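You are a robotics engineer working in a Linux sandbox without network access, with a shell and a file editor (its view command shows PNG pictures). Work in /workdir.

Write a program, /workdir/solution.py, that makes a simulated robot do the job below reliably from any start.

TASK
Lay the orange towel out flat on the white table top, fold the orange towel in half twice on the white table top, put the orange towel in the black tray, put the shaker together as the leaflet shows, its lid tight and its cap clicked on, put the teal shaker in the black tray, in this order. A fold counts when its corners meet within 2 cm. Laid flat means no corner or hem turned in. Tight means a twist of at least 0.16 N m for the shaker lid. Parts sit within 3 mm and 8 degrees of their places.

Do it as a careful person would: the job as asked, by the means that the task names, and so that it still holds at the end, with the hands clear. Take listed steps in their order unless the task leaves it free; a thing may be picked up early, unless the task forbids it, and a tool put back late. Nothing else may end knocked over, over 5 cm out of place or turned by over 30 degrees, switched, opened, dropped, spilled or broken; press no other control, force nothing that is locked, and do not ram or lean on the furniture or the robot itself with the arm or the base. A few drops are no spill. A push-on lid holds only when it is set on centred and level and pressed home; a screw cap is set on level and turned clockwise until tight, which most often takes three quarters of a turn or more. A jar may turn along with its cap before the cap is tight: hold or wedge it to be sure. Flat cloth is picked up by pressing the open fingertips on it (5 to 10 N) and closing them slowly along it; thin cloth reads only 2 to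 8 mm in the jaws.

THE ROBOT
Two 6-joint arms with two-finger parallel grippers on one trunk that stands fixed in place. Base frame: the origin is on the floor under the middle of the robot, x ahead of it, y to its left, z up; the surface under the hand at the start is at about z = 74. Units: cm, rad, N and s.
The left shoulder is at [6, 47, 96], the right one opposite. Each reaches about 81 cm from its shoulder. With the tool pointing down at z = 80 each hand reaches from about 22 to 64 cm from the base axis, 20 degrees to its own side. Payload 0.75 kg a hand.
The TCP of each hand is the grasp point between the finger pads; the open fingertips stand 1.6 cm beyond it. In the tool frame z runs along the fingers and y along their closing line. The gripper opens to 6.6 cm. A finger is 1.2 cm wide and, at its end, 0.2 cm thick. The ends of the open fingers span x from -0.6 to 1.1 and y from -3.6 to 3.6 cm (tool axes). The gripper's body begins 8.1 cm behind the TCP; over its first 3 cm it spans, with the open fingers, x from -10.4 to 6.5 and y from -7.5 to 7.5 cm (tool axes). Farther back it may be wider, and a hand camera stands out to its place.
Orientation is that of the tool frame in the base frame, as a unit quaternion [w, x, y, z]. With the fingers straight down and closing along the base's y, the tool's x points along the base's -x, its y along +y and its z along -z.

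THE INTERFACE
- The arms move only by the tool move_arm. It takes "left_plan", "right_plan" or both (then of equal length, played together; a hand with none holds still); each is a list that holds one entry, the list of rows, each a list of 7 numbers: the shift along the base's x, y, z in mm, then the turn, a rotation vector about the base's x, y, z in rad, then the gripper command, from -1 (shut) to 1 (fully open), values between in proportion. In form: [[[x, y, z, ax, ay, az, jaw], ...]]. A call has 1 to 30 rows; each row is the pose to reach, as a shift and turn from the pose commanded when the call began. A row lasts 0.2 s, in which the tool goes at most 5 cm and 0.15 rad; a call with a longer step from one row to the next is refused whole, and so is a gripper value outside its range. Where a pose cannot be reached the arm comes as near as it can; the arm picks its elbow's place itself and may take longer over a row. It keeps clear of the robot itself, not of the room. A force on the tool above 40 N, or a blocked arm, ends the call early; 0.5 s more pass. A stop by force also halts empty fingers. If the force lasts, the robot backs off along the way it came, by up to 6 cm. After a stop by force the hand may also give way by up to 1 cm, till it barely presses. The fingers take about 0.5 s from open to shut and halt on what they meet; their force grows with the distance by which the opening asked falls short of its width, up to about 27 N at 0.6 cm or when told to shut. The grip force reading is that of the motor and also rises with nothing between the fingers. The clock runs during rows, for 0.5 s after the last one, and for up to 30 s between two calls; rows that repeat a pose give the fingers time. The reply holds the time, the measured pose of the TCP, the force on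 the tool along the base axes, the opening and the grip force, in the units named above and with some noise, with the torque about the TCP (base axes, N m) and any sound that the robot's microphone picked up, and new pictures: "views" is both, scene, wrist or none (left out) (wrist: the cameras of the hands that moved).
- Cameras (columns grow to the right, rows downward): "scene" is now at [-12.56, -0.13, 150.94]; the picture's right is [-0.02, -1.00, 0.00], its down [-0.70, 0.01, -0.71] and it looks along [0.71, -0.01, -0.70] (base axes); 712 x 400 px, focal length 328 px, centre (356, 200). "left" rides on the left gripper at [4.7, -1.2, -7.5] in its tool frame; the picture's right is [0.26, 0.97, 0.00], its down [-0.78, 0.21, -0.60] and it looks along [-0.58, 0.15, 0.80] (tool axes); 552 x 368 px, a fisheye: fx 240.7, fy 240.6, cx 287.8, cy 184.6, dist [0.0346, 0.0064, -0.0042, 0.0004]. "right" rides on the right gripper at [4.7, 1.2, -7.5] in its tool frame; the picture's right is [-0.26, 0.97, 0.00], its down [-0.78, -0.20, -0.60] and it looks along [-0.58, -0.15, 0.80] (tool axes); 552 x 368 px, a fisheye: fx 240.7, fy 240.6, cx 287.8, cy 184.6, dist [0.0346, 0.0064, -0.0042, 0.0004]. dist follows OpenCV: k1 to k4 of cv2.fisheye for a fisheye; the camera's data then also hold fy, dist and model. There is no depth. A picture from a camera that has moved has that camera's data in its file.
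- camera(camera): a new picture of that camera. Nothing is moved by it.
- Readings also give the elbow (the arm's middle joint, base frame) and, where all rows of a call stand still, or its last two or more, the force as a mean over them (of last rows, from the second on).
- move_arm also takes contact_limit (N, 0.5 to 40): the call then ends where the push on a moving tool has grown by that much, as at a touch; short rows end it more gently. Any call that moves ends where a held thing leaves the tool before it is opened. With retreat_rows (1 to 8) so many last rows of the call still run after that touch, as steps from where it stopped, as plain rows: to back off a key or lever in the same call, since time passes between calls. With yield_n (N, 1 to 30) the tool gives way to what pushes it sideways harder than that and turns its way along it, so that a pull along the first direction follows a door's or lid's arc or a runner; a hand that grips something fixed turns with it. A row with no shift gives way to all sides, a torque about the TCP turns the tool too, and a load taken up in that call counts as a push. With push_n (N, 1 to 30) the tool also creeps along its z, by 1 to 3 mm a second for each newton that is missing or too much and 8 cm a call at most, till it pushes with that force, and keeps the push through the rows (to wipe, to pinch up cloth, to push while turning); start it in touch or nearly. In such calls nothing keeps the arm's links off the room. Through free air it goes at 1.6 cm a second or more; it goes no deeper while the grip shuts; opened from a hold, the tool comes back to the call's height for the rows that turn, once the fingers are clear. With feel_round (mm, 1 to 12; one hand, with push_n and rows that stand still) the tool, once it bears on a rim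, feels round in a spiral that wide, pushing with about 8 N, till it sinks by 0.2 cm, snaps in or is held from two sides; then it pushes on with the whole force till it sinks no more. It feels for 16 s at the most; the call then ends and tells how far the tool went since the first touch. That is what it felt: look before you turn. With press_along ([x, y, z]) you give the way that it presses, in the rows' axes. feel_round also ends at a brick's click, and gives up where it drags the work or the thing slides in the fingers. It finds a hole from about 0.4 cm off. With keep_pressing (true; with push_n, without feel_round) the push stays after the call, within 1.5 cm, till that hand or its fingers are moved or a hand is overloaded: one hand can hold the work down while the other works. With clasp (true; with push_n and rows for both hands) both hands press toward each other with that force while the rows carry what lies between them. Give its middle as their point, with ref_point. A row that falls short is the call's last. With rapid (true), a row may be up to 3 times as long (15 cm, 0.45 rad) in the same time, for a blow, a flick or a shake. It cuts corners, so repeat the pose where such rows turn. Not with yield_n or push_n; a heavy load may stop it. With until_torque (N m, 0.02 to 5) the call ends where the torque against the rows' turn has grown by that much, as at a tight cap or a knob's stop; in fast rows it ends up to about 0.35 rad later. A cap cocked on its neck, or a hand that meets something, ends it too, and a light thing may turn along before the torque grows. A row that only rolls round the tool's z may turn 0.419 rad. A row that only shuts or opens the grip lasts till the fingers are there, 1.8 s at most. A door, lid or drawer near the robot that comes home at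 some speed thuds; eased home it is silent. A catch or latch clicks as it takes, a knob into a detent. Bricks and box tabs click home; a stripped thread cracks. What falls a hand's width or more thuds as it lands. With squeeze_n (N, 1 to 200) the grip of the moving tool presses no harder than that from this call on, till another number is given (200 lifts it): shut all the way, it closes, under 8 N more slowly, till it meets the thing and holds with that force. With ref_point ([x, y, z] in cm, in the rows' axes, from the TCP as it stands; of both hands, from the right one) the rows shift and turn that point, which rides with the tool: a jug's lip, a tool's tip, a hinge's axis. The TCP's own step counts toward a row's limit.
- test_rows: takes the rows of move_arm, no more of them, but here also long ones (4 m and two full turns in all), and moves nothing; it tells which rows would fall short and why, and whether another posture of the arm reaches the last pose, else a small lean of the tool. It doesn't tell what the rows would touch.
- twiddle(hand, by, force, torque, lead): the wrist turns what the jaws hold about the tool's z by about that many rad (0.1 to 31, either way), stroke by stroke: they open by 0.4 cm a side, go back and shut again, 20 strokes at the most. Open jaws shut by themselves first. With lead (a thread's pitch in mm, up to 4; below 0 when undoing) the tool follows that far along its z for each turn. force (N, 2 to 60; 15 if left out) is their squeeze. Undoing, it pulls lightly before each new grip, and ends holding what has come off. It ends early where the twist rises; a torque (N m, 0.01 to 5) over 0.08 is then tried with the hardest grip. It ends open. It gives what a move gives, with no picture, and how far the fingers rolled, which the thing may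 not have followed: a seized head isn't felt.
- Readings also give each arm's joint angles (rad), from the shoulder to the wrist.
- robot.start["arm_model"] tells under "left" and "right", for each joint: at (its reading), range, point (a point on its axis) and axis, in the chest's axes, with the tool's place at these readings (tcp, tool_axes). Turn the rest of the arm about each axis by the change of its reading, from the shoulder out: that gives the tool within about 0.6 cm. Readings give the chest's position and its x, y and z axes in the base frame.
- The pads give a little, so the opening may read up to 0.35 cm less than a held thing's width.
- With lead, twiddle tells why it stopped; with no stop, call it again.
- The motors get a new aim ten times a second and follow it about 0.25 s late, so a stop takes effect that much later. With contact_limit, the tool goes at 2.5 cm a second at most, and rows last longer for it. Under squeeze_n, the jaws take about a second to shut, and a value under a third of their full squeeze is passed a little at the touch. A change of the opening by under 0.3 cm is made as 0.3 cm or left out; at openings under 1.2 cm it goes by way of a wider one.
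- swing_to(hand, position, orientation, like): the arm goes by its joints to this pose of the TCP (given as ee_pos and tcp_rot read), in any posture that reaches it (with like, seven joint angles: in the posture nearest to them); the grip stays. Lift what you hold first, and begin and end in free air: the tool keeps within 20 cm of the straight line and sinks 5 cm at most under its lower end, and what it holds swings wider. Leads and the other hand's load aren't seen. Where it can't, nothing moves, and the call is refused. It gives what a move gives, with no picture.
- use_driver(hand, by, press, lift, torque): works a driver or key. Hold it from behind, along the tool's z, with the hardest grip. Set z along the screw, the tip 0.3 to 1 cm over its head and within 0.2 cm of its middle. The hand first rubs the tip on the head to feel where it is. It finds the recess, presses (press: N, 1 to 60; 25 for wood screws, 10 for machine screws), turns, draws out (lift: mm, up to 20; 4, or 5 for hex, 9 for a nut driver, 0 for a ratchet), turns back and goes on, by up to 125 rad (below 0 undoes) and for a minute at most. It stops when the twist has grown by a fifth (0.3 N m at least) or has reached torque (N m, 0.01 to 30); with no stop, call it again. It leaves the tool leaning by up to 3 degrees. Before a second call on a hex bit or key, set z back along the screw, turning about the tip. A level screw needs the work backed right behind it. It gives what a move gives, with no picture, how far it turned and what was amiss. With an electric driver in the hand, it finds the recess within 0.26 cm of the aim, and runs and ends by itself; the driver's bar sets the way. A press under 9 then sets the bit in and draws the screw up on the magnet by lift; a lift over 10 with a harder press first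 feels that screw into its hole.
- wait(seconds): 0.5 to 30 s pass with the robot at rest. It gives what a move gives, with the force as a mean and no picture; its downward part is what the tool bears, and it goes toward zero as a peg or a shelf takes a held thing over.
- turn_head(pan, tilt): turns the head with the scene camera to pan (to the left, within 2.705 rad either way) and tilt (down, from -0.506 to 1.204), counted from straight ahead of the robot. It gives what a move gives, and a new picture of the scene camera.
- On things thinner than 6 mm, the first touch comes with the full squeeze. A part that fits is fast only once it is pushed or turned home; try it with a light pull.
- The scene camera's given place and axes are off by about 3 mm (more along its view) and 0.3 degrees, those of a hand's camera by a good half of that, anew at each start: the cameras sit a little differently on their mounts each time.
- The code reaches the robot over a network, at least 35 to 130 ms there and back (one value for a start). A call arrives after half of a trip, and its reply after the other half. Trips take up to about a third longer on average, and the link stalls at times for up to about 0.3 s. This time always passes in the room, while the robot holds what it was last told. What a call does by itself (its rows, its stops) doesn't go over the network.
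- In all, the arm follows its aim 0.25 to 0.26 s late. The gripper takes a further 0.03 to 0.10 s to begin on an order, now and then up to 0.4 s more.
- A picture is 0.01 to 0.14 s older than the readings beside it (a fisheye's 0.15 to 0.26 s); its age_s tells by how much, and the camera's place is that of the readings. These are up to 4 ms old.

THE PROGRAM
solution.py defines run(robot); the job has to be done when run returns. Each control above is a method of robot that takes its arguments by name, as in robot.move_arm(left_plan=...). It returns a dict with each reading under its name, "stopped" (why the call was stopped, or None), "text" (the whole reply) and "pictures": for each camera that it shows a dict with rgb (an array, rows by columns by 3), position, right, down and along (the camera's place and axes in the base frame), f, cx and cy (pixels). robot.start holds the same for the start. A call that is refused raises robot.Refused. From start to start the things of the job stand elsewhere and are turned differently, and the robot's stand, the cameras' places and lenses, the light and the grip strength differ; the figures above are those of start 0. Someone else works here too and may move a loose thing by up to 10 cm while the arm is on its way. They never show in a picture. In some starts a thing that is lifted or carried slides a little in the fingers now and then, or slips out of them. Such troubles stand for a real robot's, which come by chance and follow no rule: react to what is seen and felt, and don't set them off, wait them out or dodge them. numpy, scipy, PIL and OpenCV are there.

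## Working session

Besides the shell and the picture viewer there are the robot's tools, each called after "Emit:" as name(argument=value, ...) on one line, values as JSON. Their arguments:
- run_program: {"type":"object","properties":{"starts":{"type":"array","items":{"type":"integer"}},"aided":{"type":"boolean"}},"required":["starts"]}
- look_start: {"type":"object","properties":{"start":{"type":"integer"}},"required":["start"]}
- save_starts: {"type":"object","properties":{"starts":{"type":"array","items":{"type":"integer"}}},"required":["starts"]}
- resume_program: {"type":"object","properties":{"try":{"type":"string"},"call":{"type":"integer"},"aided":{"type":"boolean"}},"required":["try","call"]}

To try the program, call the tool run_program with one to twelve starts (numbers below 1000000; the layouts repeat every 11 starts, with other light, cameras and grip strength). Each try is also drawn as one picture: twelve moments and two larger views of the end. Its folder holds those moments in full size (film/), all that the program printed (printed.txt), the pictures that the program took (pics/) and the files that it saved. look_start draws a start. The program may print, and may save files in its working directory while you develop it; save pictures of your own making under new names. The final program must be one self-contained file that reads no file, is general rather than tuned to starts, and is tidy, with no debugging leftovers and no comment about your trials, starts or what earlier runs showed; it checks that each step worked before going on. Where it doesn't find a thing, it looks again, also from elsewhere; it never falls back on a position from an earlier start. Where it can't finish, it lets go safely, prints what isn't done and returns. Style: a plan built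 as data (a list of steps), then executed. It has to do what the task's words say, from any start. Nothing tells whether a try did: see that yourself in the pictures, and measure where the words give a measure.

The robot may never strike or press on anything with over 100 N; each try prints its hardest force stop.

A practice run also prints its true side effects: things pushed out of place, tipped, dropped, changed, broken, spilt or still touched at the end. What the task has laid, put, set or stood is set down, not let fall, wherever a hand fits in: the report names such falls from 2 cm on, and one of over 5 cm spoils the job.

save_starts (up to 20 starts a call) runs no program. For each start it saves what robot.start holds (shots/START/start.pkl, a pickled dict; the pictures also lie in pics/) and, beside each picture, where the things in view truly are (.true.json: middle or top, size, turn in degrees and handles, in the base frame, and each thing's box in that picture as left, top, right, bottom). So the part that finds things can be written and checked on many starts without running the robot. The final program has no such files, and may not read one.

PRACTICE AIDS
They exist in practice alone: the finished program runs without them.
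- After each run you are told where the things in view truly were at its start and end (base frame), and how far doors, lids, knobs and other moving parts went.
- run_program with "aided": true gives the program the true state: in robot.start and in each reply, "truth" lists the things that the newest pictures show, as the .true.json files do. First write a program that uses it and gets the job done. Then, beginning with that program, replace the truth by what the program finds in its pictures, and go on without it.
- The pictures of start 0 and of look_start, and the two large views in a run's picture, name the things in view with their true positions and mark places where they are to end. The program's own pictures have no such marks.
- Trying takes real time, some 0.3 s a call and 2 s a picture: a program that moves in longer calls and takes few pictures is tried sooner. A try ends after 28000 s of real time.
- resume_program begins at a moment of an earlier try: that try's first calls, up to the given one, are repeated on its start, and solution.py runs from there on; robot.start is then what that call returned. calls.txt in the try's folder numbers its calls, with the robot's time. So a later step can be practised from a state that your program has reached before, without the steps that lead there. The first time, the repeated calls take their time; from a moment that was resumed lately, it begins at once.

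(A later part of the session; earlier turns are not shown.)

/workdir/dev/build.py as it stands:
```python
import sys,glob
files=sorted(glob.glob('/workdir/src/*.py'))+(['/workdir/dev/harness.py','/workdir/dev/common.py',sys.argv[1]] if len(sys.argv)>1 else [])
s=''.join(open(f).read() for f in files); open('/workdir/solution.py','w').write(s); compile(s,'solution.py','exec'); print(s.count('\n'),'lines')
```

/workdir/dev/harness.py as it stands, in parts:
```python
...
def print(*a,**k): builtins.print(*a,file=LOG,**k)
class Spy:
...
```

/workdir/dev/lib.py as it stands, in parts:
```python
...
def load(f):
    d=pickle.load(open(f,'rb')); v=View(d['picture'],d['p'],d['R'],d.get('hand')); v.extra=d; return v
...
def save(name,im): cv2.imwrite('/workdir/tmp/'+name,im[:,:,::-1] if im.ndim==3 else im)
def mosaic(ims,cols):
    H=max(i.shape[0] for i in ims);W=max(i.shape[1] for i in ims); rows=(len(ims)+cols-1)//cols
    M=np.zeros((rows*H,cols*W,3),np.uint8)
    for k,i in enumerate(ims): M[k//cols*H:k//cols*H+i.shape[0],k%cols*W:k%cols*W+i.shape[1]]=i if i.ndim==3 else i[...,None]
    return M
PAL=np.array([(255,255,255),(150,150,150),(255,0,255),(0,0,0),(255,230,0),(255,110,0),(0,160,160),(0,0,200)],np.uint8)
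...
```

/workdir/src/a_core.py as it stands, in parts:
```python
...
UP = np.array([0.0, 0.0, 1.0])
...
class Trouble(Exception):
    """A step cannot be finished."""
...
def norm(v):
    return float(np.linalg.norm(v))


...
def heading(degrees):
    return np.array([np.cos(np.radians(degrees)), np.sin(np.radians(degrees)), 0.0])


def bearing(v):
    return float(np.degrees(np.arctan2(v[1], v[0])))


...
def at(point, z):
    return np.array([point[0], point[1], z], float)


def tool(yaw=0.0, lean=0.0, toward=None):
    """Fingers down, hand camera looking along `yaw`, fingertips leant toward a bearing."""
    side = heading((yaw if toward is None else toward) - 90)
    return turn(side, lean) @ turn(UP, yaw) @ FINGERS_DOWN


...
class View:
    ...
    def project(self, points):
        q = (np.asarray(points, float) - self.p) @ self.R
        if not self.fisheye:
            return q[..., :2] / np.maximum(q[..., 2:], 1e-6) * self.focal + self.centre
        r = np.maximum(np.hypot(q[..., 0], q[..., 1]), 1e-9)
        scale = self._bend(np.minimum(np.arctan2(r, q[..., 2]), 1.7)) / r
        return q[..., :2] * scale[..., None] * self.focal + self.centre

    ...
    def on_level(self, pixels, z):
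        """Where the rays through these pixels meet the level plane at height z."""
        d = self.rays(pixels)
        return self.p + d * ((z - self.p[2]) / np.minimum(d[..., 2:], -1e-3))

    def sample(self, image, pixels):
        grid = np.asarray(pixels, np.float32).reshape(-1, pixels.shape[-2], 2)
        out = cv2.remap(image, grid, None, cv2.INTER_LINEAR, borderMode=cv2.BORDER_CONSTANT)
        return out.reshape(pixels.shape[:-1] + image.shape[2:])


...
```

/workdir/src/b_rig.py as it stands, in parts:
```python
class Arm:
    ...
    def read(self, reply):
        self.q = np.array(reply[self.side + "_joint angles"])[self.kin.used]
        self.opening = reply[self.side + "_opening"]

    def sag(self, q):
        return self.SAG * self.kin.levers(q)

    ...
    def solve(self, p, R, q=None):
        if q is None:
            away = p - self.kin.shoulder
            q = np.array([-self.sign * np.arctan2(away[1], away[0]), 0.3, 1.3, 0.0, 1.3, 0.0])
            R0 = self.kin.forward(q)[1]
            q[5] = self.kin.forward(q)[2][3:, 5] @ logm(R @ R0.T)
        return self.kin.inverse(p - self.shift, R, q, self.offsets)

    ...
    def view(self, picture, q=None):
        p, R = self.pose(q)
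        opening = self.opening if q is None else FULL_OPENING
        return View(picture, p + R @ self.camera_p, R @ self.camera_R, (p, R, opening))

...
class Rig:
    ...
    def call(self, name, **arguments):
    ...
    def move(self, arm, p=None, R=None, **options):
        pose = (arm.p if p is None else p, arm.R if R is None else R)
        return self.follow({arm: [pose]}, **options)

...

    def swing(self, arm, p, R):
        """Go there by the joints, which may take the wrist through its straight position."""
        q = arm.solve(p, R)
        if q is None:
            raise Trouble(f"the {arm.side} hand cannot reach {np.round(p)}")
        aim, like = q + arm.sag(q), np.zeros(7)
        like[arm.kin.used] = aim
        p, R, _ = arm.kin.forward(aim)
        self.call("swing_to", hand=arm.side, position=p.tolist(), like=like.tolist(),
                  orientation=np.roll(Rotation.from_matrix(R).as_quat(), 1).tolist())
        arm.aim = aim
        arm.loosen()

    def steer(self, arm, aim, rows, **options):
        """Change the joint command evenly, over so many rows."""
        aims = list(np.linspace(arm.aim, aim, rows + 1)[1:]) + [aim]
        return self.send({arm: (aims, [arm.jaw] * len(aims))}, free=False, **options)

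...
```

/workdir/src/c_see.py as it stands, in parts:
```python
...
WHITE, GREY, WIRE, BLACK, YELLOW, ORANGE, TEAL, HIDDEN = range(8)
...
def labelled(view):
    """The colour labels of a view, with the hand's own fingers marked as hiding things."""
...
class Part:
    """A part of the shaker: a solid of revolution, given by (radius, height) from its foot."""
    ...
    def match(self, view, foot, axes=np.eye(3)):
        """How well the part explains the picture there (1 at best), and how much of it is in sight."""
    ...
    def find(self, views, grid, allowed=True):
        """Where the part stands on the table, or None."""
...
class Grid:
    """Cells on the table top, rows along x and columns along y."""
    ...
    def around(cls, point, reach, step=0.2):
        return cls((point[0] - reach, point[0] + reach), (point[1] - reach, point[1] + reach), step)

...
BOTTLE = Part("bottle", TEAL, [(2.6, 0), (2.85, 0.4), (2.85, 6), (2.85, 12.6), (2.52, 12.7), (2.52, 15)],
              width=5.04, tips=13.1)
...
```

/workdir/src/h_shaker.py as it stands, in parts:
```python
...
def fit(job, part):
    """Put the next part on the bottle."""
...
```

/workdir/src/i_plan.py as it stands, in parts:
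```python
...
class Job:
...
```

```bash
cd /workdir && cat dev/lib.py dev/mos.py; for s in 0 2 17 18; do echo "=== $s"; awk '/SITS/{n++} n==1' runs/039_start$s/log.txt | head -12 | cut -c1-230| sed 's/np.float64//g'; ls runs/039_start$s/v | grep png | tr '\n' ' ' | cut -c1-1800; echo; done 2>&1 | cut -c1-900
```

```text
import glob,pickle,json,time,numpy as np
np.set_printoptions(precision=2, suppress=True, linewidth=170)
exec(''.join(open(f).read() for f in sorted(glob.glob('/workdir/src/*.py'))))
def load(f):
    d=pickle.load(open(f,'rb')); v=View(d['picture'],d['p'],d['R'],d.get('hand')); v.extra=d; return v
def shot(n,cam='scene'):
    s=pickle.load(open(f'/workdir/shots/{n}/start.pkl','rb')); v=View(s['pictures'][cam])
    T={t['name']:t for t in json.load(open(f'/workdir/shots/{n}/pics/000_{cam}.true.json'))['things']}
    return v,T
def save(name,im): cv2.imwrite('/workdir/tmp/'+name,im[:,:,::-1] if im.ndim==3 else im)
def mosaic(ims,cols):
    H=max(i.shape[0] for i in ims);W=max(i.shape[1] for i in ims); rows=(len(ims)+cols-1)//cols
    M=np.zeros((rows*H,cols*W,3),np.uint8)
    for k,i in enumerate(ims): M[k//cols*H:k//cols*H+i.shape[0],k%cols*W:k%cols*W+i.shape[1]]=i if i.ndim==3 else i[...,None]
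    return M
PAL=np.array([(255,255,255),(150,150,150),(255,0,255),(0,0,0),(255,230,0),(255,110,0),(0,160,160),(0,0,200)],np.uint8)
def draw(im,v,part,foot,axes=np.eye(3),col=(255,0,0),z=1):
    m=part.mask(v,foot,axes,np.zeros(2,int),np.array(v.rgb.shape[1::-1]),z)
    cs,_=cv2.findContours(m,cv2.RETR_LIST,cv2.CHAIN_APPROX_NONE); cv2.drawContours(im,cs,-1,col,1); return im
NAMES={'teal shaker':BOTTLE,'whisk ball':BALL,'carry ring':RING,'yellow strainer':STRAINER,'shaker lid':LID,'spout cap':CAP}
def true_foot(t):
    c=at(t['centre'],t['foot_top_z'][0])
    return c-1.2*heading(t['yaw']) if t['name']=='carry ring' else c
import sys,cv2,numpy as np,glob
# usage: mos.py out cols scale rot180 files...
out,cols,sc,r=sys.argv[1],int(sys.argv[2]),float(sys.argv[3]),int(sys.argv[4])
import os
if os.path.exists(out): os.remove(out)
ims=[]
for f in sys.argv[5:]:
    crop=None
    if ':' in f: f,c=f.split(':'); crop=list(map(int,c.split(',')))
    f=sorted(glob.glob(f))[0]; im=cv2.imread(f)
    if crop: im=im[crop[1]:crop[3],crop[0]:crop[2]]
    if r and 'scene' not in f: im=im[::-1,::-1]
    im=cv2.resize(im,None,fx=sc,fy=sc,interpolation=cv2.INTER_CUBIC if sc>1 else cv2.INTER_AREA)
    cv2.putText(im,f.split('/')[-1][:-4],(2,12),0,0.45,(255,0,255),1)
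    ims.append(im)
H=max(i.shape[0] for i in ims);W=max(i.shape[1] for i in ims)
rows=(len(ims)+cols-1)//cols
M=np.zeros((rows*H,cols*W,3),np.uint8)
for k,i in enumerate(ims): M[k//cols*H:k//cols*H+i.shape[0],k%cols*W:k%cols*W+i.shape[1]]=i
cv2.imwrite(out,M)
=== 0
>> SITS c208 shaker [36.4  4.9] z74.0 y-50 t0 | ball [36.2  4.4] z74.4 y-125 t0 L [39.81  7.78 91.71] 6.08 R [36.68  5.02 81.35] F [6.5, -9.2, -0.6]
== checkpoint ball call 208 t 360.7 real 349
   mouth [36.98  4.81 74.  ] ((0.9445319715325692), (0.532884298757671))
   in hand ring [ 0.45 -0.05  1.76] [0.3  0.05 1.76] [0.3  0.05 1.73] tipped 0.5 [0.79 0.85 0.8  0.84]
   in hand ring [0.3  0.05 1.76] [0.3  0.05 1.76] [0.3  0.05 1.73] tipped 1.3 [0.78 0.85 0.79 0.84]
     miss 1.8 [0.01 0.06 0.02]
     miss 1.1 [-0.14 -0.02 -0.07]
     miss 0.5 [-0.08 -0.1  -0.16]
>> entry c235 shaker [36.4  4.9] z74.0 y-50 t0 | ring [36.47  4.66] z88.6 y-46 t3 L [36.89  4.57 88.92] 5.87 R [36.65  4.97 81.28] F [2.9, -5.0, 11.3]
   in hand ring [0.3  0.05 1.76] [0.3  0.05 1.76] [0.39 0.   1.5 ] tipped 4.3 [0.75 0.85 0.83 0.83]
     entry [-0.01 -0.15  0.46] short 1.992166922531064
>> seat c238 shaker [36.4  4.8] z74.0 y-51 t1 | ring [36.44  4.53] z86.4 y-44 t20 L [36.99  4.34 88.25] 5.87 R [36.78  4.89 81.28] F [1.1, -2.1, 15.8]
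001_left_c62.png 002_left_c65.png 003_left_c75.png 004_left_c78.png 005_left_c80.png 006_left_c93.png 007_left_c96.png 008_left_c98.png 009_left_c112.png 010_scene_c115.png 011_left_c117.png 012_left_c120.png 013_left_c137.png 014_scene_c140.png 015_left_c142.png 016_left_c144.png 017_left_c157.png 018_scene_c160.png 019_stood_scene.png 020_scene_c163.png 021_right_c166.png 022_right_c168.png 023_left_c176.png 024_left_c179.png 025_left_c181.png 026_left_c193.png 027_left_c195.png 028_entry_scene.png 029_seat_scene.png 030_left_c207.png 031_SITS_scene.png 032_left_c210.png 033_left_c213.png 034_left_c215.png 035_left_c227.png 036_left_c229.png 037_entry_scene.png 038_left_c236.png 039_seat_scene.png 040_entry_scene.png 041_left_c246.png 042_entry_scene.png 043_left_c254.png 044_seat_scene.png 045_entry_scene.png 046_left_c264.png 047_seat_scene.png 048_entry_scene.png 049_left_c274.png 0

=== 2
>> SITS c193 shaker [36.1  4.9] z74.0 y-6 t0 | ball [35.5  5.1] z73.6 y-111 t39 L [39.03  7.74 92.03] 6.15 R [36.29  5.41 81.04] F [8.8, -10.4, 0.1]
== checkpoint ball call 193 t 343.2 real 337
   mouth [36.28  5.03 74.  ] ((0.9603245742322026), (0.5923714285714285))
   in hand ring [ 0.2  -0.02  1.85] [0.19 0.01 1.85] [0.21 0.01 1.82] tipped 0.0 [0.78 0.86 0.78 0.85]
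   in hand ring [0.19 0.01 1.85] [0.19 0.02 1.85] [0.19 0.01 1.8 ] tipped 0.5 [0.77 0.86 0.77 0.85]
     miss 1.8 [-0.02 -0.11  0.27]
     miss 1.1 [-0.07  0.03  0.02]
     miss 0.5 [-0.17  0.01 -0.3 ]
>> entry c220 shaker [36.1  4.9] z74.0 y-7 t0 | ring [36.2   4.86] z87.0 y-3 t13 L [36.35  4.97 88.61] 5.88 R [36.34  5.32 80.96] F [-0.6, -1.1, 5.1]
   in hand ring [0.19 0.02 1.85] [0.15 0.06 1.85] [ 0.35 -0.01  1.75] tipped 13.4 [0.48 0.77 0.67 0.61]
     miss 1.8 [0.   0.07 0.2 ]
     miss 1.1 [-0.03 -0.03 -0.03]
001_left_c62.png 002_left_c67.png 003_left_c80.png 004_left_c83.png 005_left_c88.png 006_left_c101.png 007_left_c104.png 008_left_c109.png 009_left_c122.png 010_scene_c125.png 011_left_c127.png 012_left_c129.png 013_left_c145.png 014_scene_c148.png 015_stood_scene.png 016_scene_c151.png 017_right_c154.png 018_right_c156.png 019_left_c161.png 020_left_c163.png 021_left_c168.png 022_left_c178.png 023_left_c180.png 024_entry_scene.png 025_seat_scene.png 026_left_c192.png 027_SITS_scene.png 028_left_c195.png 029_left_c198.png 030_left_c203.png 031_left_c212.png 032_left_c214.png 033_entry_scene.png 034_left_c221.png 035_entry_scene.png 036_left_c229.png 037_entry_scene.png 038_left_c237.png 039_seat_scene.png 040_entry_scene.png 041_left_c247.png 042_seat_scene.png 043_left_c255.png 044_SITS_scene.png 045_left_c258.png 046_left_c261.png 047_left_c266.png 048_left_c276.png 049_left_c278.png 0

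=== 17
>> SITS c194 shaker [36.   5.6] z74.0 y-12 t0 | ball [36.1  5.6] z74.4 y-142 t0 L [38.59  8.53 91.79] 6.14 R [35.64  5.93 81.17] F [8.9, -9.7, 0.1]
== checkpoint ball call 194 t 334.9 real 327
   mouth [35.69  5.88 74.  ] ((0.9529606796870953), (0.538772005152426))
   in hand ring [ 0.34 -0.04  1.72] [0.27 0.01 1.72] [ 0.27 -0.    1.72] tipped 1.1 [0.77 0.84 0.78 0.84]
   in hand ring [0.27 0.01 1.72] [0.27 0.01 1.72] [0.27 0.01 1.73] tipped 0.0 [0.78 0.84 0.78 0.84]
     miss 1.8 [-0.07 -0.13  0.01]
     miss 1.1 [-0.08 -0.03 -0.02]
     miss 0.5 [ 0.16  0.14 -0.02]
>> entry c218 shaker [35.9  5.6] z74.0 y-12 t0 | ring [35.92  5.61] z87.8 y-10 t4 L [35.71  5.92 88.42] 5.87 R [35.53  5.99 81.17] F [0.9, -0.7, 3.7]
   in hand ring [0.27 0.01 1.72] [0.27 0.01 1.72] [ 0.29 -0.    1.79] tipped 3.8 [0.61 0.65 0.67 0.59]
     entry [0.01 0.06 0.  ] short 0.46220029269792384
>> seat c221 shaker [35.9  5.6] z74.0 y-12 t0 | ring [36.02  5.61] z86.8 y-10 t0 L [35.81  5.89 87.01] 5.87 R [35.52  5.98 81.11] F [6.1, -8.1, 2.8]
001_left_c62.png 002_left_c64.png 003_left_c79.png 004_left_c82.png 005_left_c85.png 006_left_c89.png 007_left_c104.png 008_left_c107.png 009_left_c112.png 010_left_c125.png 011_scene_c128.png 012_left_c130.png 013_left_c134.png 014_left_c146.png 015_scene_c149.png 016_stood_scene.png 017_scene_c152.png 018_right_c155.png 019_right_c157.png 020_left_c164.png 021_left_c166.png 022_left_c169.png 023_left_c179.png 024_left_c181.png 025_entry_scene.png 026_seat_scene.png 027_left_c193.png 028_SITS_scene.png 029_left_c196.png 030_left_c199.png 031_left_c202.png 032_left_c210.png 033_left_c212.png 034_entry_scene.png 035_left_c219.png 036_seat_scene.png 037_left_c226.png 038_SITS_scene.png 039_left_c229.png 040_left_c232.png 041_left_c234.png 042_left_c241.png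 043_left_c243.png 044_entry_scene.png 045_seat_scene.png 046_left_c256.png 047_SITS_scene.png 048_left_c259.png 049_left_c264.png 050_l

=== 18
>> SITS c200 shaker [36.4  5. ] z74.0 y-25 t0 | ball [36.6  4.9] z74.4 y-103 t0 L [38.51  7.54 91.35] 6.08 R [35.86  4.94 81.11] F [6.1, -7.5, -1.5]
== checkpoint ball call 200 t 334.7 real 342
   mouth [35.79  4.92 74.  ] ((0.9347650573227838), (0.5294780545670226))
   in hand ring [ 0.48 -0.06  1.83] [0.35 0.04 1.83] [0.35 0.04 1.83] tipped 1.1 [0.76 0.86 0.76 0.85]
   in hand ring [0.35 0.04 1.83] [ 0.39 -0.03  1.83] [ 0.38 -0.01  2.07] tipped 1.6 [0.63 0.84 0.77 0.87]
     miss 1.8 [-0.17  0.03  0.03]
     miss 1.1 [0.09 0.28 0.05]
     miss 0.5 [ 0.01  0.1  -0.33]
>> entry c227 shaker [36.4  5. ] z74.0 y-25 t0 | ring [36.41  4.91] z87.7 y-25 t2 L [35.83  4.9  88.53] 5.81 R [35.89  4.92 81.13] F [1.3, 0.9, 5.3]
   in hand ring [ 0.38 -0.01  2.07] [ 0.38 -0.01  2.07] [0.39 0.   2.19] tipped 1.6 [0.59 0.52 0.62 0.47]
     entry [-0.12  0.   -0.25] short 0.619343395502165
>> seat c230 shaker [36.5  4.9] z74.0 y-26 t0 | ring [36.61  4.81] z86.8 y-25 t0 L [36.07  4.76 87.44] 5.81 R [35.97  4.88 81.13] F [0.2, 2.4, 14.4]
001_left_c63.png 002_left_c68.png 003_left_c84.png 004_left_c87.png 005_left_c91.png 006_left_c103.png 007_left_c106.png 008_left_c111.png 009_left_c124.png 010_scene_c127.png 011_left_c129.png 012_left_c134.png 013_left_c150.png 014_scene_c153.png 015_stood_scene.png 016_scene_c156.png 017_right_c159.png 018_right_c161.png 019_left_c166.png 020_left_c169.png 021_left_c171.png 022_left_c173.png 023_left_c185.png 024_left_c187.png 025_entry_scene.png 026_seat_scene.png 027_left_c199.png 028_SITS_scene.png 029_left_c202.png 030_left_c205.png 031_left_c207.png 032_left_c219.png 033_left_c221.png 034_entry_scene.png 035_left_c228.png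 036_seat_scene.png 037_left_c236.png 038_SITS_scene.png 039_left_c239.png 040_left_c242.png 041_left_c245.png 042_left_c256.png 043_left_c258.png 044_entry_scene.png 045_seat_scene.png 046_left_c271.png 047_SITS_scene.png 048_left_c274.png 049_left_c276.png 050_
```

```bash
cd /workdir && python3 dev/mos.py tmp/m.png 4 1.0 1 runs/039_start0/v/030_left_c207.png:130,40,450,330 runs/039_start2/v/026_left_c192.png:130,40,450,330 runs/039_start17/v/027_left_c193.png:130,40,450,330 runs/039_start18/v/027_left_c199.png:130,40,450,330 runs/039_start0/v/032_left_c210.png:130,40,450,330 runs/039_start2/v/028_left_c195.png:130,40,450,330 runs/039_start17/v/029_left_c196.png:130,40,450,330 runs/039_start18/v/029_left_c202.png:130,40,450,330
```

```text
(no output)
```

View /workdir/tmp/m.png

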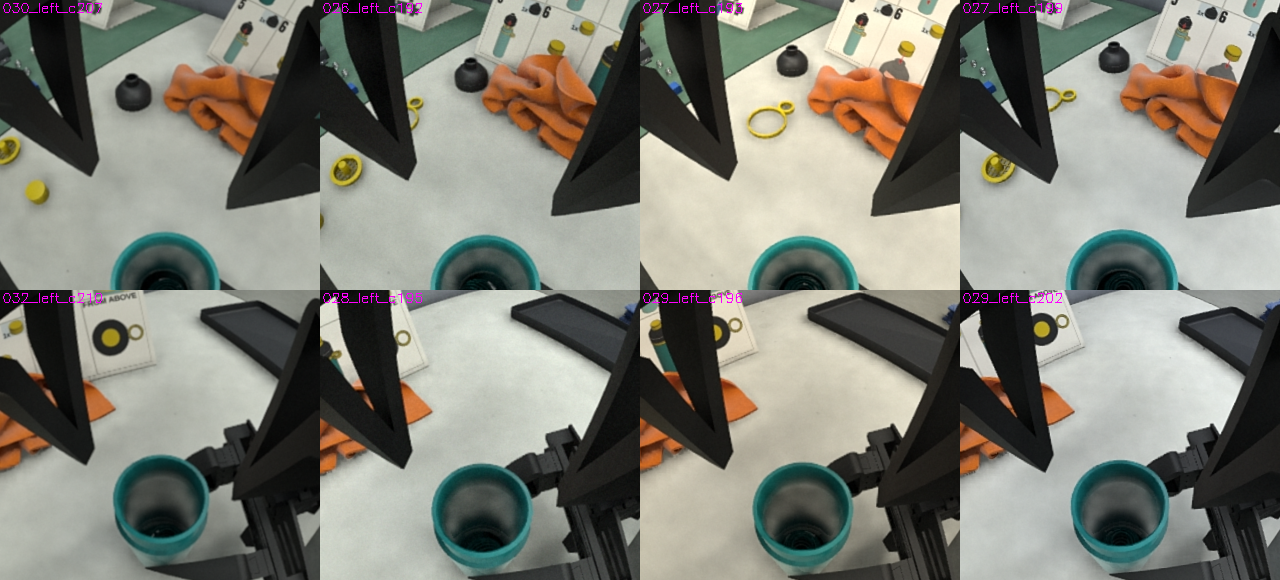

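```bash
cd /workdir && python3 - <<'E'
import cv2,numpy as np
ims=[]
for f,c in [('039_start0/v/030_left_c207',(220,0,360,110)),('039_start2/v/026_left_c192',(220,0,360,110)),('039_start17/v/027_left_c193',(220,0,360,110)),('039_start18/v/027_left_c199',(220,0,360,110)),
 ('039_start0/v/023_left_c176',(220,40,360,175)),('039_start0/v/032_left_c210',(220,40,360,175)),('039_start2/v/019_left_c161',(220,40,360,175)),('039_start2/v/028_left_c195',(220,40,360,175))]:
    im=cv2.imread('runs/%s.png'%f)[c[1]:c[3],c[0]:c[2]][::-1,::-1]
    im=(255*(im/255.)**0.5).astype(np.uint8); im=cv2.resize(im,None,fx=2.2,fy=2.2,interpolation=cv2.INTER_CUBIC); ims.append(im)
cv2.imwrite('tmp/m.png',np.vstack([np.hstack(ims[:4]),np.hstack(ims[4:])]))
E
```

```text
(no output)
```

View /workdir/tmp/m.png

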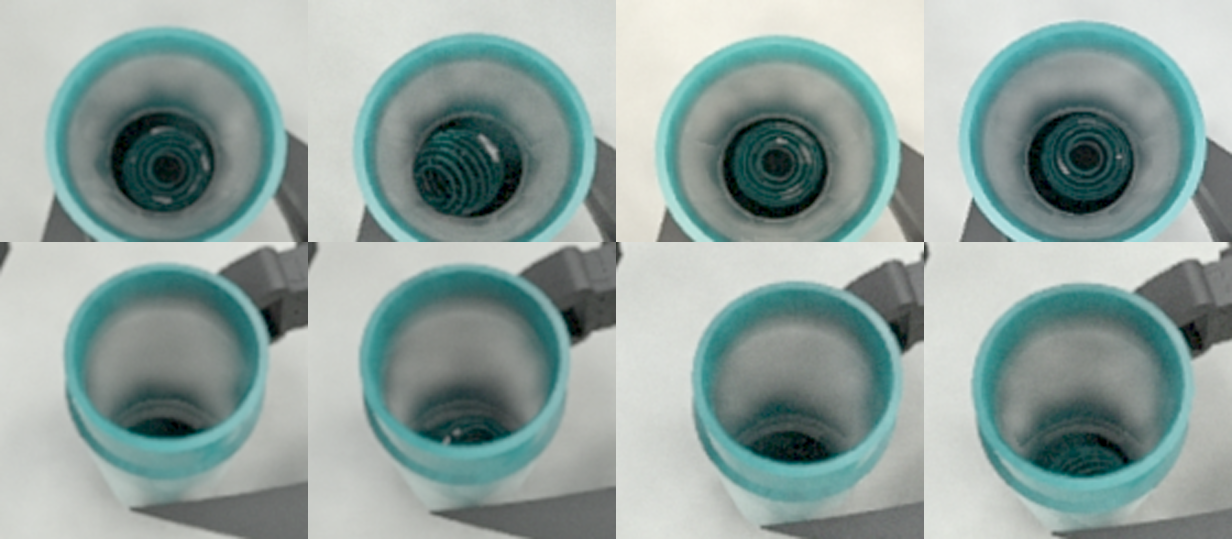

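```bash
cd /workdir && cat > tmp/rim.py <<'E'
exec(open('dev/lib.py').read())
def rim_edges(view, centre, arc=100):
    away = centre - view.p
    bs = np.arange(0,360,4) if norm(away[:2])<2.0 else bearing(away) + np.arange(-arc, arc+1, 4)
    radii = np.arange(1.9, 3.3, 0.02)
    pts = centre + radii[None,:,None]*np.array([heading(b) for b in bs])[:,None]
    px = view.project(pts)
    rgb = view.sample(view.rgb.astype(np.float32), px)
    teal = (rgb[...,1]+rgb[...,2])/2 - rgb[...,0]
    red = rgb[...,0]
    out=[]
    for t,r,p in zip(teal,red,px):
        inside = np.nonzero(t > 0.6*np.percentile(teal,90))[0]
        if len(inside)==0 or inside[-1]>len(t)-10: continue
        k=inside[-1]
        lo,hi=max(k-8,0),min(k+10,len(t)-1)
        g=np.gradient(ndimage.gaussian_filter1d(r,2))
        if r[hi] < r[lo]+30: continue
        j=lo+np.argmax(g[lo:hi]); out.append(p[j])
    return np.array(out)
def rimfit(view, centre, dof=3):
    for _ in range(3):
        e=rim_edges(view,centre); c0=centre
        def res(x):
            c=c0+np.r_[x,0][:3]; return np.linalg.norm(view.on_level(e,c[2])-c,axis=1)-2.52
        s=least_squares(res,np.zeros(dof),loss='cauchy',f_scale=0.03); centre=c0+np.r_[s.x,0][:3]
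    return centre,len(e),np.std(s.fun)
for st,fs,g in [(0,'023 030 032',(36.9,4.8)),(2,'019 026 028 045',(36.3,5)),(17,'020 027 029 039',(35.7,5.9)),(18,'019 027 029 039',(35.8,4.9))]:
    for f in fs.split():
        v=load(glob.glob('runs/039_start%d/v/%s*.pkl'%(st,f))[0]); c=at(g,89)
        old=BOTTLE.fit(v,at(g,74),reach=.8,fine=.01)[0]
        c3,n,s=rimfit(v,c); c2,_,s2=rimfit(v,c,2)
        print(st,f,'old',old[:2],'2dof',c2[:2],'%.3f'%s2,'3dof',c3,n,'%.3f'%s, 'cam',v.p-c3)
E
python3 tmp/rim.py
```

```text
0 023 old [36.88  4.85] 2dof [36.9  4.9] 0.042 3dof [36.76  4.98 89.25] 37 0.033 cam [-3.92  3.38 11.97]
0 030 old [36.94  4.91] 2dof [36.94  4.98] 0.048 3dof [36.88  4.89 89.32] 58 0.057 cam [-0.78 -0.48 11.69]
0 032 old [36.98  4.8 ] 2dof [37.01  4.84] 0.040 3dof [36.81  4.94 89.35] 38 0.024 cam [-3.85  3.04 11.71]
2 019 old [36.32  5.03] 2dof [36.38  5.06] 0.052 3dof [36.19  5.16 89.35] 38 0.052 cam [-3.32  3.38 11.82]
2 026 old [36.31  5.1 ] 2dof [36.31  5.14] 0.048 3dof [36.25  5.06 89.34] 58 0.058 cam [-0.69 -0.4  11.66]
2 028 old [36.27  5.03] 2dof [36.33  5.07] 0.039 3dof [36.15  5.14 89.32] 39 0.063 cam [-3.22  2.67 11.36]
2 045 old [36.42  4.95] 2dof [36.44  5.03] 0.066 3dof [36.21  5.14 89.39] 38 0.088 cam [-3.5   2.87 11.01]
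17 020 old [35.88  5.85] 2dof [35.92  5.91] 0.047 3dof [35.72  6.   89.37] 39 0.052 cam [-3.61  2.91 11.76]
17 027 old [35.75  5.85] 2dof [35.75  5.9 ] 0.061 3dof [35.69  5.84 89.26] 57 0.079 cam [-0.52 -0.35 11.61]
17 029 old [35.69  5.88] 2dof [35.72  5.93] 0.038 3dof [35.57  6.   89.28] 39 0.051 cam [-3.22  2.7  11.4 ]
17 039 old [35.75  5.83] 2dof [35.77  5.9 ] 0.054 3dof [35.57  6.   89.34] 39 0.051 cam [-3.43  2.73 11.26]
18 019 old [35.82  4.79] 2dof [35.88  4.87] 0.057 3dof [35.67  4.98 89.41] 38 0.030 cam [-3.32  3.03 11.95]
18 027 old [35.81  5.05] 2dof [35.84  5.11] 0.051 3dof [35.75  5.01 89.39] 60 0.051 cam [-0.7  -0.6  11.36]
18 029 old [35.77  4.93] 2dof [35.82  4.96] 0.036 3dof [35.62  5.05 89.36] 39 0.007 cam [-3.46  2.67 11.58]
18 039 old [36.01  4.75] 2dof [36.03  4.83] 0.057 3dof [35.76  4.99 89.49] 39 0.060 cam [-3.59  2.88 11.51]
```

```bash
cd /workdir && cp -r src bak/src_ctx6 && python3 - <<'E'
p='src/b_rig.py'; s=open(p).read()
s=s.replace('''    def swing(self, arm, p, R):''','''    def creep(self, arm, p, R, within=0.06, steps=5):
        """Go a short way exactly: each joint that lags is pushed on by what it lacks."""
        goal = arm.solve(p, R, arm.q)
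        if goal is None:
            raise Trouble(f"the {arm.side} hand cannot reach {np.round(p)}")
        for _ in range(steps):
            lack, lead = goal - arm.q, arm.aim - arm.q - arm.sag(arm.q)
            way = np.sign(lack) * (abs(lack) > 0.0007)
            lead = np.where(way == 0, 0.7 * lead, way * np.clip(way * lead, 0.7 * arm.BAND, 1.6 * arm.BAND))
            if not self.steer(arm, goal + arm.sag(goal) + lead, 2 + int(2 * norm(p - arm.p))):
                return False
            if norm((arm.p - p) * [1, 1, 0.4]) < within:
                break
        return True

    def swing(self, arm, p, R):''')
open(p,'w').write(s)
E
cat > dev/x9.py <<'E'
def main(robot):
    job=Job(Spy(robot)); rig=job.rig; arm=rig.left; rng=np.random.default_rng(0)
    R=tool(-55); base=np.array([36.,5,91])
    def ee(): 
        return np.array(rig.reply['left_ee_pos'])
    for k in range(6):
        p=base+rng.normal(size=3)*.3
        rig.move(arm,p+[8,6,2.5],R); rig.move(arm,p+2*UP,R,speed=6); out=[(arm.p-p-2*UP).round(2).tolist()]
        for dz,steps in((0.9,5),(0.4,5),(-0.1,1),(-0.6,1)):
            n=rig.robot.n; rig.creep(arm,p+dz*UP,R,steps=steps); out.append((rig.robot.n-n,(arm.p-p-dz*UP).round(2).tolist()))
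        a=ee(); rig.call('wait',seconds=4); print(out,'drift',ee()-a)
E
python3 dev/build.py dev/x9.py
```

```text
2159 lines
```

Emit:
run_program(starts=[0,2], aided=true)

```text
start 0: the program ran to its end; ended at 130 s after 76 calls; force stops 0; side effects: none; picture: runs/040_start0/film.png
truly, at the start (base frame, cm): orange towel middle [62.5, 12.7, 76.5], its own corners [[65.9, 21.6, 74.3], [59.9, 7.1, 74.3], [56.5, -2.1, 74.3], [67.2, 23.5, 74.3]], 24% lying open; white table top top [59.5, -9.0, 74.0], turned -90.0 degrees; black tray top [52.1, -42.5, 74.4], turned -99.0 degrees; teal shaker middle [49.6, 15.8, 81.5], turned -106.0 degrees; whisk ball middle [41.0, 9.6, 75.8], turned -88.0 degrees; yellow strainer middle [34.0, 34.8, 75.1], turned -79.0 degrees; carry ring middle [44.3, 30.1, 74.4], turned 16.0 degrees; shaker lid middle [54.9, 27.5, 76.3], turned 87.0 degrees; spout cap middle [35.7, 11.7, 74.8], turned 89.0 degrees; blue tap lever middle [42.7, 44.7, 74.8], turned -90.0 degrees; white tap lever middle [51.7, 44.7, 74.8], turned -90.0 degrees; orange seal cup middle [41.5, 51.8, 74.6], turned -90.0 degrees; coil spring middle [46.5, 51.7, 74.7], turned -90.0 degrees; screw bonnet middle [52.5, 50.8, 74.8], turned 90.0 degrees
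truly, at the end (base frame, cm): orange towel middle [62.5, 12.7, 76.5], its own corners [[65.9, 21.6, 74.3], [59.9, 7.1, 74.3], [56.5, -2.1, 74.3], [67.2, 23.5, 74.3]], 24% lying open; white table top top [59.5, -9.0, 74.0], turned -90.0 degrees; black tray top [52.1, -42.5, 74.4], turned -99.0 degrees; teal shaker middle [49.6, 15.8, 81.5], turned -106.0 degrees; whisk ball middle [41.0, 9.6, 75.8], turned -88.0 degrees; yellow strainer middle [34.0, 34.8, 75.1], turned -79.0 degrees; carry ring middle [44.3, 30.1, 74.4], turned 16.0 degrees; shaker lid middle [54.9, 27.5, 76.3], turned 87.0 degrees; spout cap middle [35.7, 11.7, 74.8], turned 89.0 degrees; shaker leaflet middle [77.0, 3.1, 87.3], turned -108.0 degrees; blue tap lever middle [42.7, 44.7, 74.8], turned -90.0 degrees

start 2: the program ran to its end; ended at 130 s after 74 calls; force stops 0; side effects: none; picture: runs/040_start2/film.png
truly, at the start (base frame, cm): orange towel middle [62.3, 12.7, 76.6], its own corners [[65.9, 21.6, 74.3], [59.9, 7.1, 74.3], [56.5, -2.1, 74.3], [67.8, 22.6, 75.3]], 23% lying open; white table top top [59.5, -9.0, 74.0], turned -90.0 degrees; black tray top [56.2, -45.7, 74.4], turned -88.0 degrees; teal shaker middle [47.0, 10.4, 81.5], turned -54.0 degrees; whisk ball middle [38.8, 8.2, 75.8], turned -98.0 degrees; yellow strainer middle [35.0, 29.1, 75.1], turned -82.0 degrees; carry ring middle [47.4, 30.8, 74.4], turned 14.0 degrees; shaker lid middle [60.6, 28.3, 76.3], turned 106.0 degrees; spout cap middle [44.4, 18.6, 74.8], turned 104.0 degrees; blue tap lever middle [42.7, 44.7, 74.8], turned -90.0 degrees
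truly, at the end (base frame, cm): orange towel middle [62.3, 12.7, 76.6], its own corners [[65.9, 21.6, 74.3], [59.9, 7.1, 74.3], [56.5, -2.1, 74.3], [67.8, 22.6, 75.3]], 23% lying open; white table top top [59.5, -9.0, 74.0], turned -90.0 degrees; black tray top [56.2, -45.7, 74.4], turned -88.0 degrees; teal shaker middle [47.0, 10.4, 81.5], turned -54.0 degrees; whisk ball middle [38.8, 8.2, 75.8], turned -98.0 degrees; yellow strainer middle [35.0, 29.1, 75.1], turned -82.0 degrees; carry ring middle [47.4, 30.8, 74.4], turned 14.0 degrees; shaker lid middle [60.6, 28.3, 76.3], turned 106.0 degrees; spout cap middle [44.4, 18.6, 74.8], turned 104.0 degrees; shaker leaflet middle [77.1, 13.0, 87.3], turned -91.0 degrees; blue tap lever middle [42.7, 44.7, 74.8], turned -90.0 degrees
```

```bash
cd /workdir && cat runs/040*/log.txt | cut -c1-220
```

```text
[[-0.06, -0.07, -0.23], (3, [0.01, 0.05, -0.06]), (5, [0.01, -0.06, -0.06]), (1, [0.08, -0.09, 0.12]), (1, [-0.03, -0.07, 0.05])] drift [-0.03  0.   -0.08]
[[-0.02, 0.01, -0.08], (5, [0.06, 0.0, 0.07]), (5, [-0.08, 0.02, -0.23]), (1, [-0.03, -0.12, 0.1]), (1, [-0.02, -0.12, 0.02])] drift [-0.03  0.05 -0.12]
[[-0.06, -0.05, -0.23], (1, [-0.05, 0.01, -0.0]), (2, [-0.03, -0.01, 0.02]), (1, [-0.02, -0.03, -0.0]), (1, [-0.02, -0.03, 0.1])] drift [-0.07  0.03 -0.15]
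[[0.06, 0.05, -0.05], (3, [0.0, -0.01, -0.09]), (4, [-0.0, 0.0, 0.05]), (1, [0.0, -0.01, 0.15]), (1, [-0.01, 0.01, 0.04])] drift [-0.02  0.04 -0.1 ]
[[-0.21, -0.17, -0.11], (5, [-0.02, -0.02, 0.14]), (5, [0.0, -0.05, -0.01]), (1, [-0.02, 0.05, 0.06]), (1, [0.04, -0.04, 0.01])] drift [-0.03  0.06 -0.1 ]
[[-0.15, 0.03, -0.31], (3, [0.02, -0.03, 0.02]), (5, [0.1, -0.14, 0.02]), (1, [0.1, -0.22, 0.3]), (1, [0.08, -0.02, 0.04])] drift [-0.03  0.04 -0.12]
[[0.16, 0.19, -0.14], (5, [-0.05, 0.03, -0.18]), (5, [0.02, 0.01, -0.19]), (1, [-0.03, 0.07, -0.1]), (1, [-0.06, 0.05, -0.16])] drift [-0.01  0.04 -0.08]
[[0.07, 0.07, -0.36], (5, [0.04, 0.11, -0.05]), (3, [-0.06, -0.0, -0.01]), (1, [-0.01, -0.06, 0.13]), (1, [-0.02, 0.01, 0.01])] drift [ 0.    0.05 -0.1 ]
[[0.06, 0.02, -0.11], (2, [-0.02, -0.04, 0.09]), (1, [-0.06, 0.01, -0.04]), (1, [0.01, -0.05, 0.04]), (1, [-0.02, -0.01, -0.08])] drift [-0.05  0.01 -0.1 ]
[[0.2, 0.13, -0.08], (5, [-0.03, -0.06, 0.17]), (2, [-0.0, 0.01, -0.05]), (1, [-0.05, -0.09, 0.03]), (1, [-0.11, -0.02, -0.04])] drift [-0.03  0.05 -0.14]
[[-0.0, -0.01, -0.2], (5, [0.01, 0.04, -0.08]), (5, [-0.14, 0.15, -0.34]), (1, [-0.08, 0.09, 0.05]), (1, [0.05, -0.02, 0.08])] drift [-0.05  0.04 -0.08]
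[[0.07, -0.06, -0.06], (1, [0.03, -0.02, 0.01]), (5, [0.11, -0.08, 0.11]), (1, [0.05, -0.16, 0.19]), (1, [-0.11, 0.23, -0.44])] drift [ 0.    0.01 -0.04]
```

```bash
cd /workdir && ls runs/039_start{0,2,17}/v | grep png | grep -A12 "_c4[0-9][0-9]\|_c3[7-9][0-9]" | grep "scene_c\|right_c" | tr '\n' ' '; cat > tmp/t.py <<'E'
exec(open('dev/lib.py').read())
SHAKER = Part("shaker", TEAL, [(2.6, 0), (2.85, 0.4), (2.85, 6), (2.85, 12.7)], width=5.7, tips=10)
ims=[]
for st,g in [(0,(36.9,4.8)),(2,(36.3,5)),(17,(35.7,5.9))]:
    fs=[f for f in sorted(glob.glob('runs/039_start%d/v/*.pkl'%st)) if 'scene_c' in f or 'right_c' in f]
    fs=[f for f in fs if int(f.split('_c')[-1][:-4])>370][:4]
    for f in fs:
        v=load(f); grid=Grid.around(at(g,74),13,.25)
        a=BOTTLE.find([v],grid); b=SHAKER.find([v],grid)
        print(f[-22:],a,'%.2f'%BOTTLE.score,b,'%.2f'%SHAKER.score, np.round(SHAKER.match(v,at(g,74)),2))
E
python3 tmp/t.py
```

```text
085_scene_c486.png 086_scene_c488.png 011_scene_c128.png 067_scene_c386.png 068_scene_c388.png 069_right_c391.png 070_scene_c393.png 071_right_c396.png 072_scene_c398.png 073_right_c401.png 074_scene_c403.png 010_scene_c125.png 073_scene_c423.png 074_scene_c425.png 075_right_c428.png 076_scene_c430.png 077_right_c433.png 078_scene_c435.png 079_right_c438.png 080_scene_c440.png 081_right_c443.png 0/v/085_scene_c486.pkl None 0.39 None 0.40 [0.74 0.36]
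0/v/086_scene_c488.pkl None 0.38 None 0.40 [0.74 0.36]
2/v/073_scene_c423.pkl [32.3   4.81 74.  ] 0.45 [32.55  5.   74.  ] 0.47 [0.83 0.39]
2/v/074_scene_c425.pkl [32.3   4.81 74.  ] 0.45 [32.55  5.   74.  ] 0.47 [0.83 0.39]
2/v/075_right_c428.pkl [36.11  5.38 74.  ] 0.95 [36.11  5.38 74.  ] 0.95 [0.87 0.88]
2/v/076_scene_c430.pkl [32.3   4.81 74.  ] 0.44 [32.55  5.   74.  ] 0.46 [0.82 0.38]
7/v/067_scene_c386.pkl [31.7  5.4 74. ] 0.45 [31.95  5.65 74.  ] 0.46 [0.84 0.38]
7/v/068_scene_c388.pkl [31.7  5.4 74. ] 0.44 [31.95  5.65 74.  ] 0.46 [0.82 0.39]
7/v/069_right_c391.pkl [35.45  5.96 74.  ] 0.94 [35.33  5.81 74.  ] 0.94 [0.9  0.89]
7/v/070_scene_c393.pkl [31.7  5.4 74. ] 0.44 [31.95  5.65 74.  ] 0.46 [0.82 0.39]
```

```bash
cd /workdir && python3 - <<'E'
exec(open('dev/lib.py').read())
ims=[]
for f,g in [('runs/039_start2/v/073_scene_c423.pkl',(36.3,5)),('runs/039_start2/v/016_scene_c151.pkl',(36.3,5)),('runs/039_start0/v/085_scene_c486.pkl',(36.9,4.8)),('runs/039_start0/v/020_scene_c163.pkl',(36.9,4.8))]:
    v=load(f); c=v.project(at(g,82)).astype(int); sl=(slice(c[1]-45,c[1]+35),slice(c[0]-30,c[0]+30))
    ims+= [cv2.resize(x[sl],None,fx=2.5,fy=2.5,interpolation=cv2.INTER_NEAREST) for x in (v.rgb,PAL[labelled(v)])]
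    print(v.rgb[c[1]-10:c[1]+22:4,c[0]].tolist())
save('m.png',mosaic(ims,8))
E
```

```text
[[35, 33, 31], [25, 23, 23], [174, 158, 81], [38, 82, 74], [43, 84, 77], [41, 79, 71], [53, 91, 82], [59, 90, 81]]
[[11, 29, 25], [33, 80, 72], [44, 101, 93], [38, 82, 73], [42, 81, 74], [48, 86, 78], [55, 92, 81], [58, 86, 76]]
[[29, 29, 29], [18, 19, 17], [114, 106, 50], [45, 79, 73], [37, 80, 76], [42, 85, 80], [46, 83, 77], [51, 85, 79]]
[[24, 40, 38], [23, 75, 71], [25, 82, 79], [42, 78, 75], [36, 75, 71], [38, 79, 74], [45, 81, 77], [49, 80, 76]]
```

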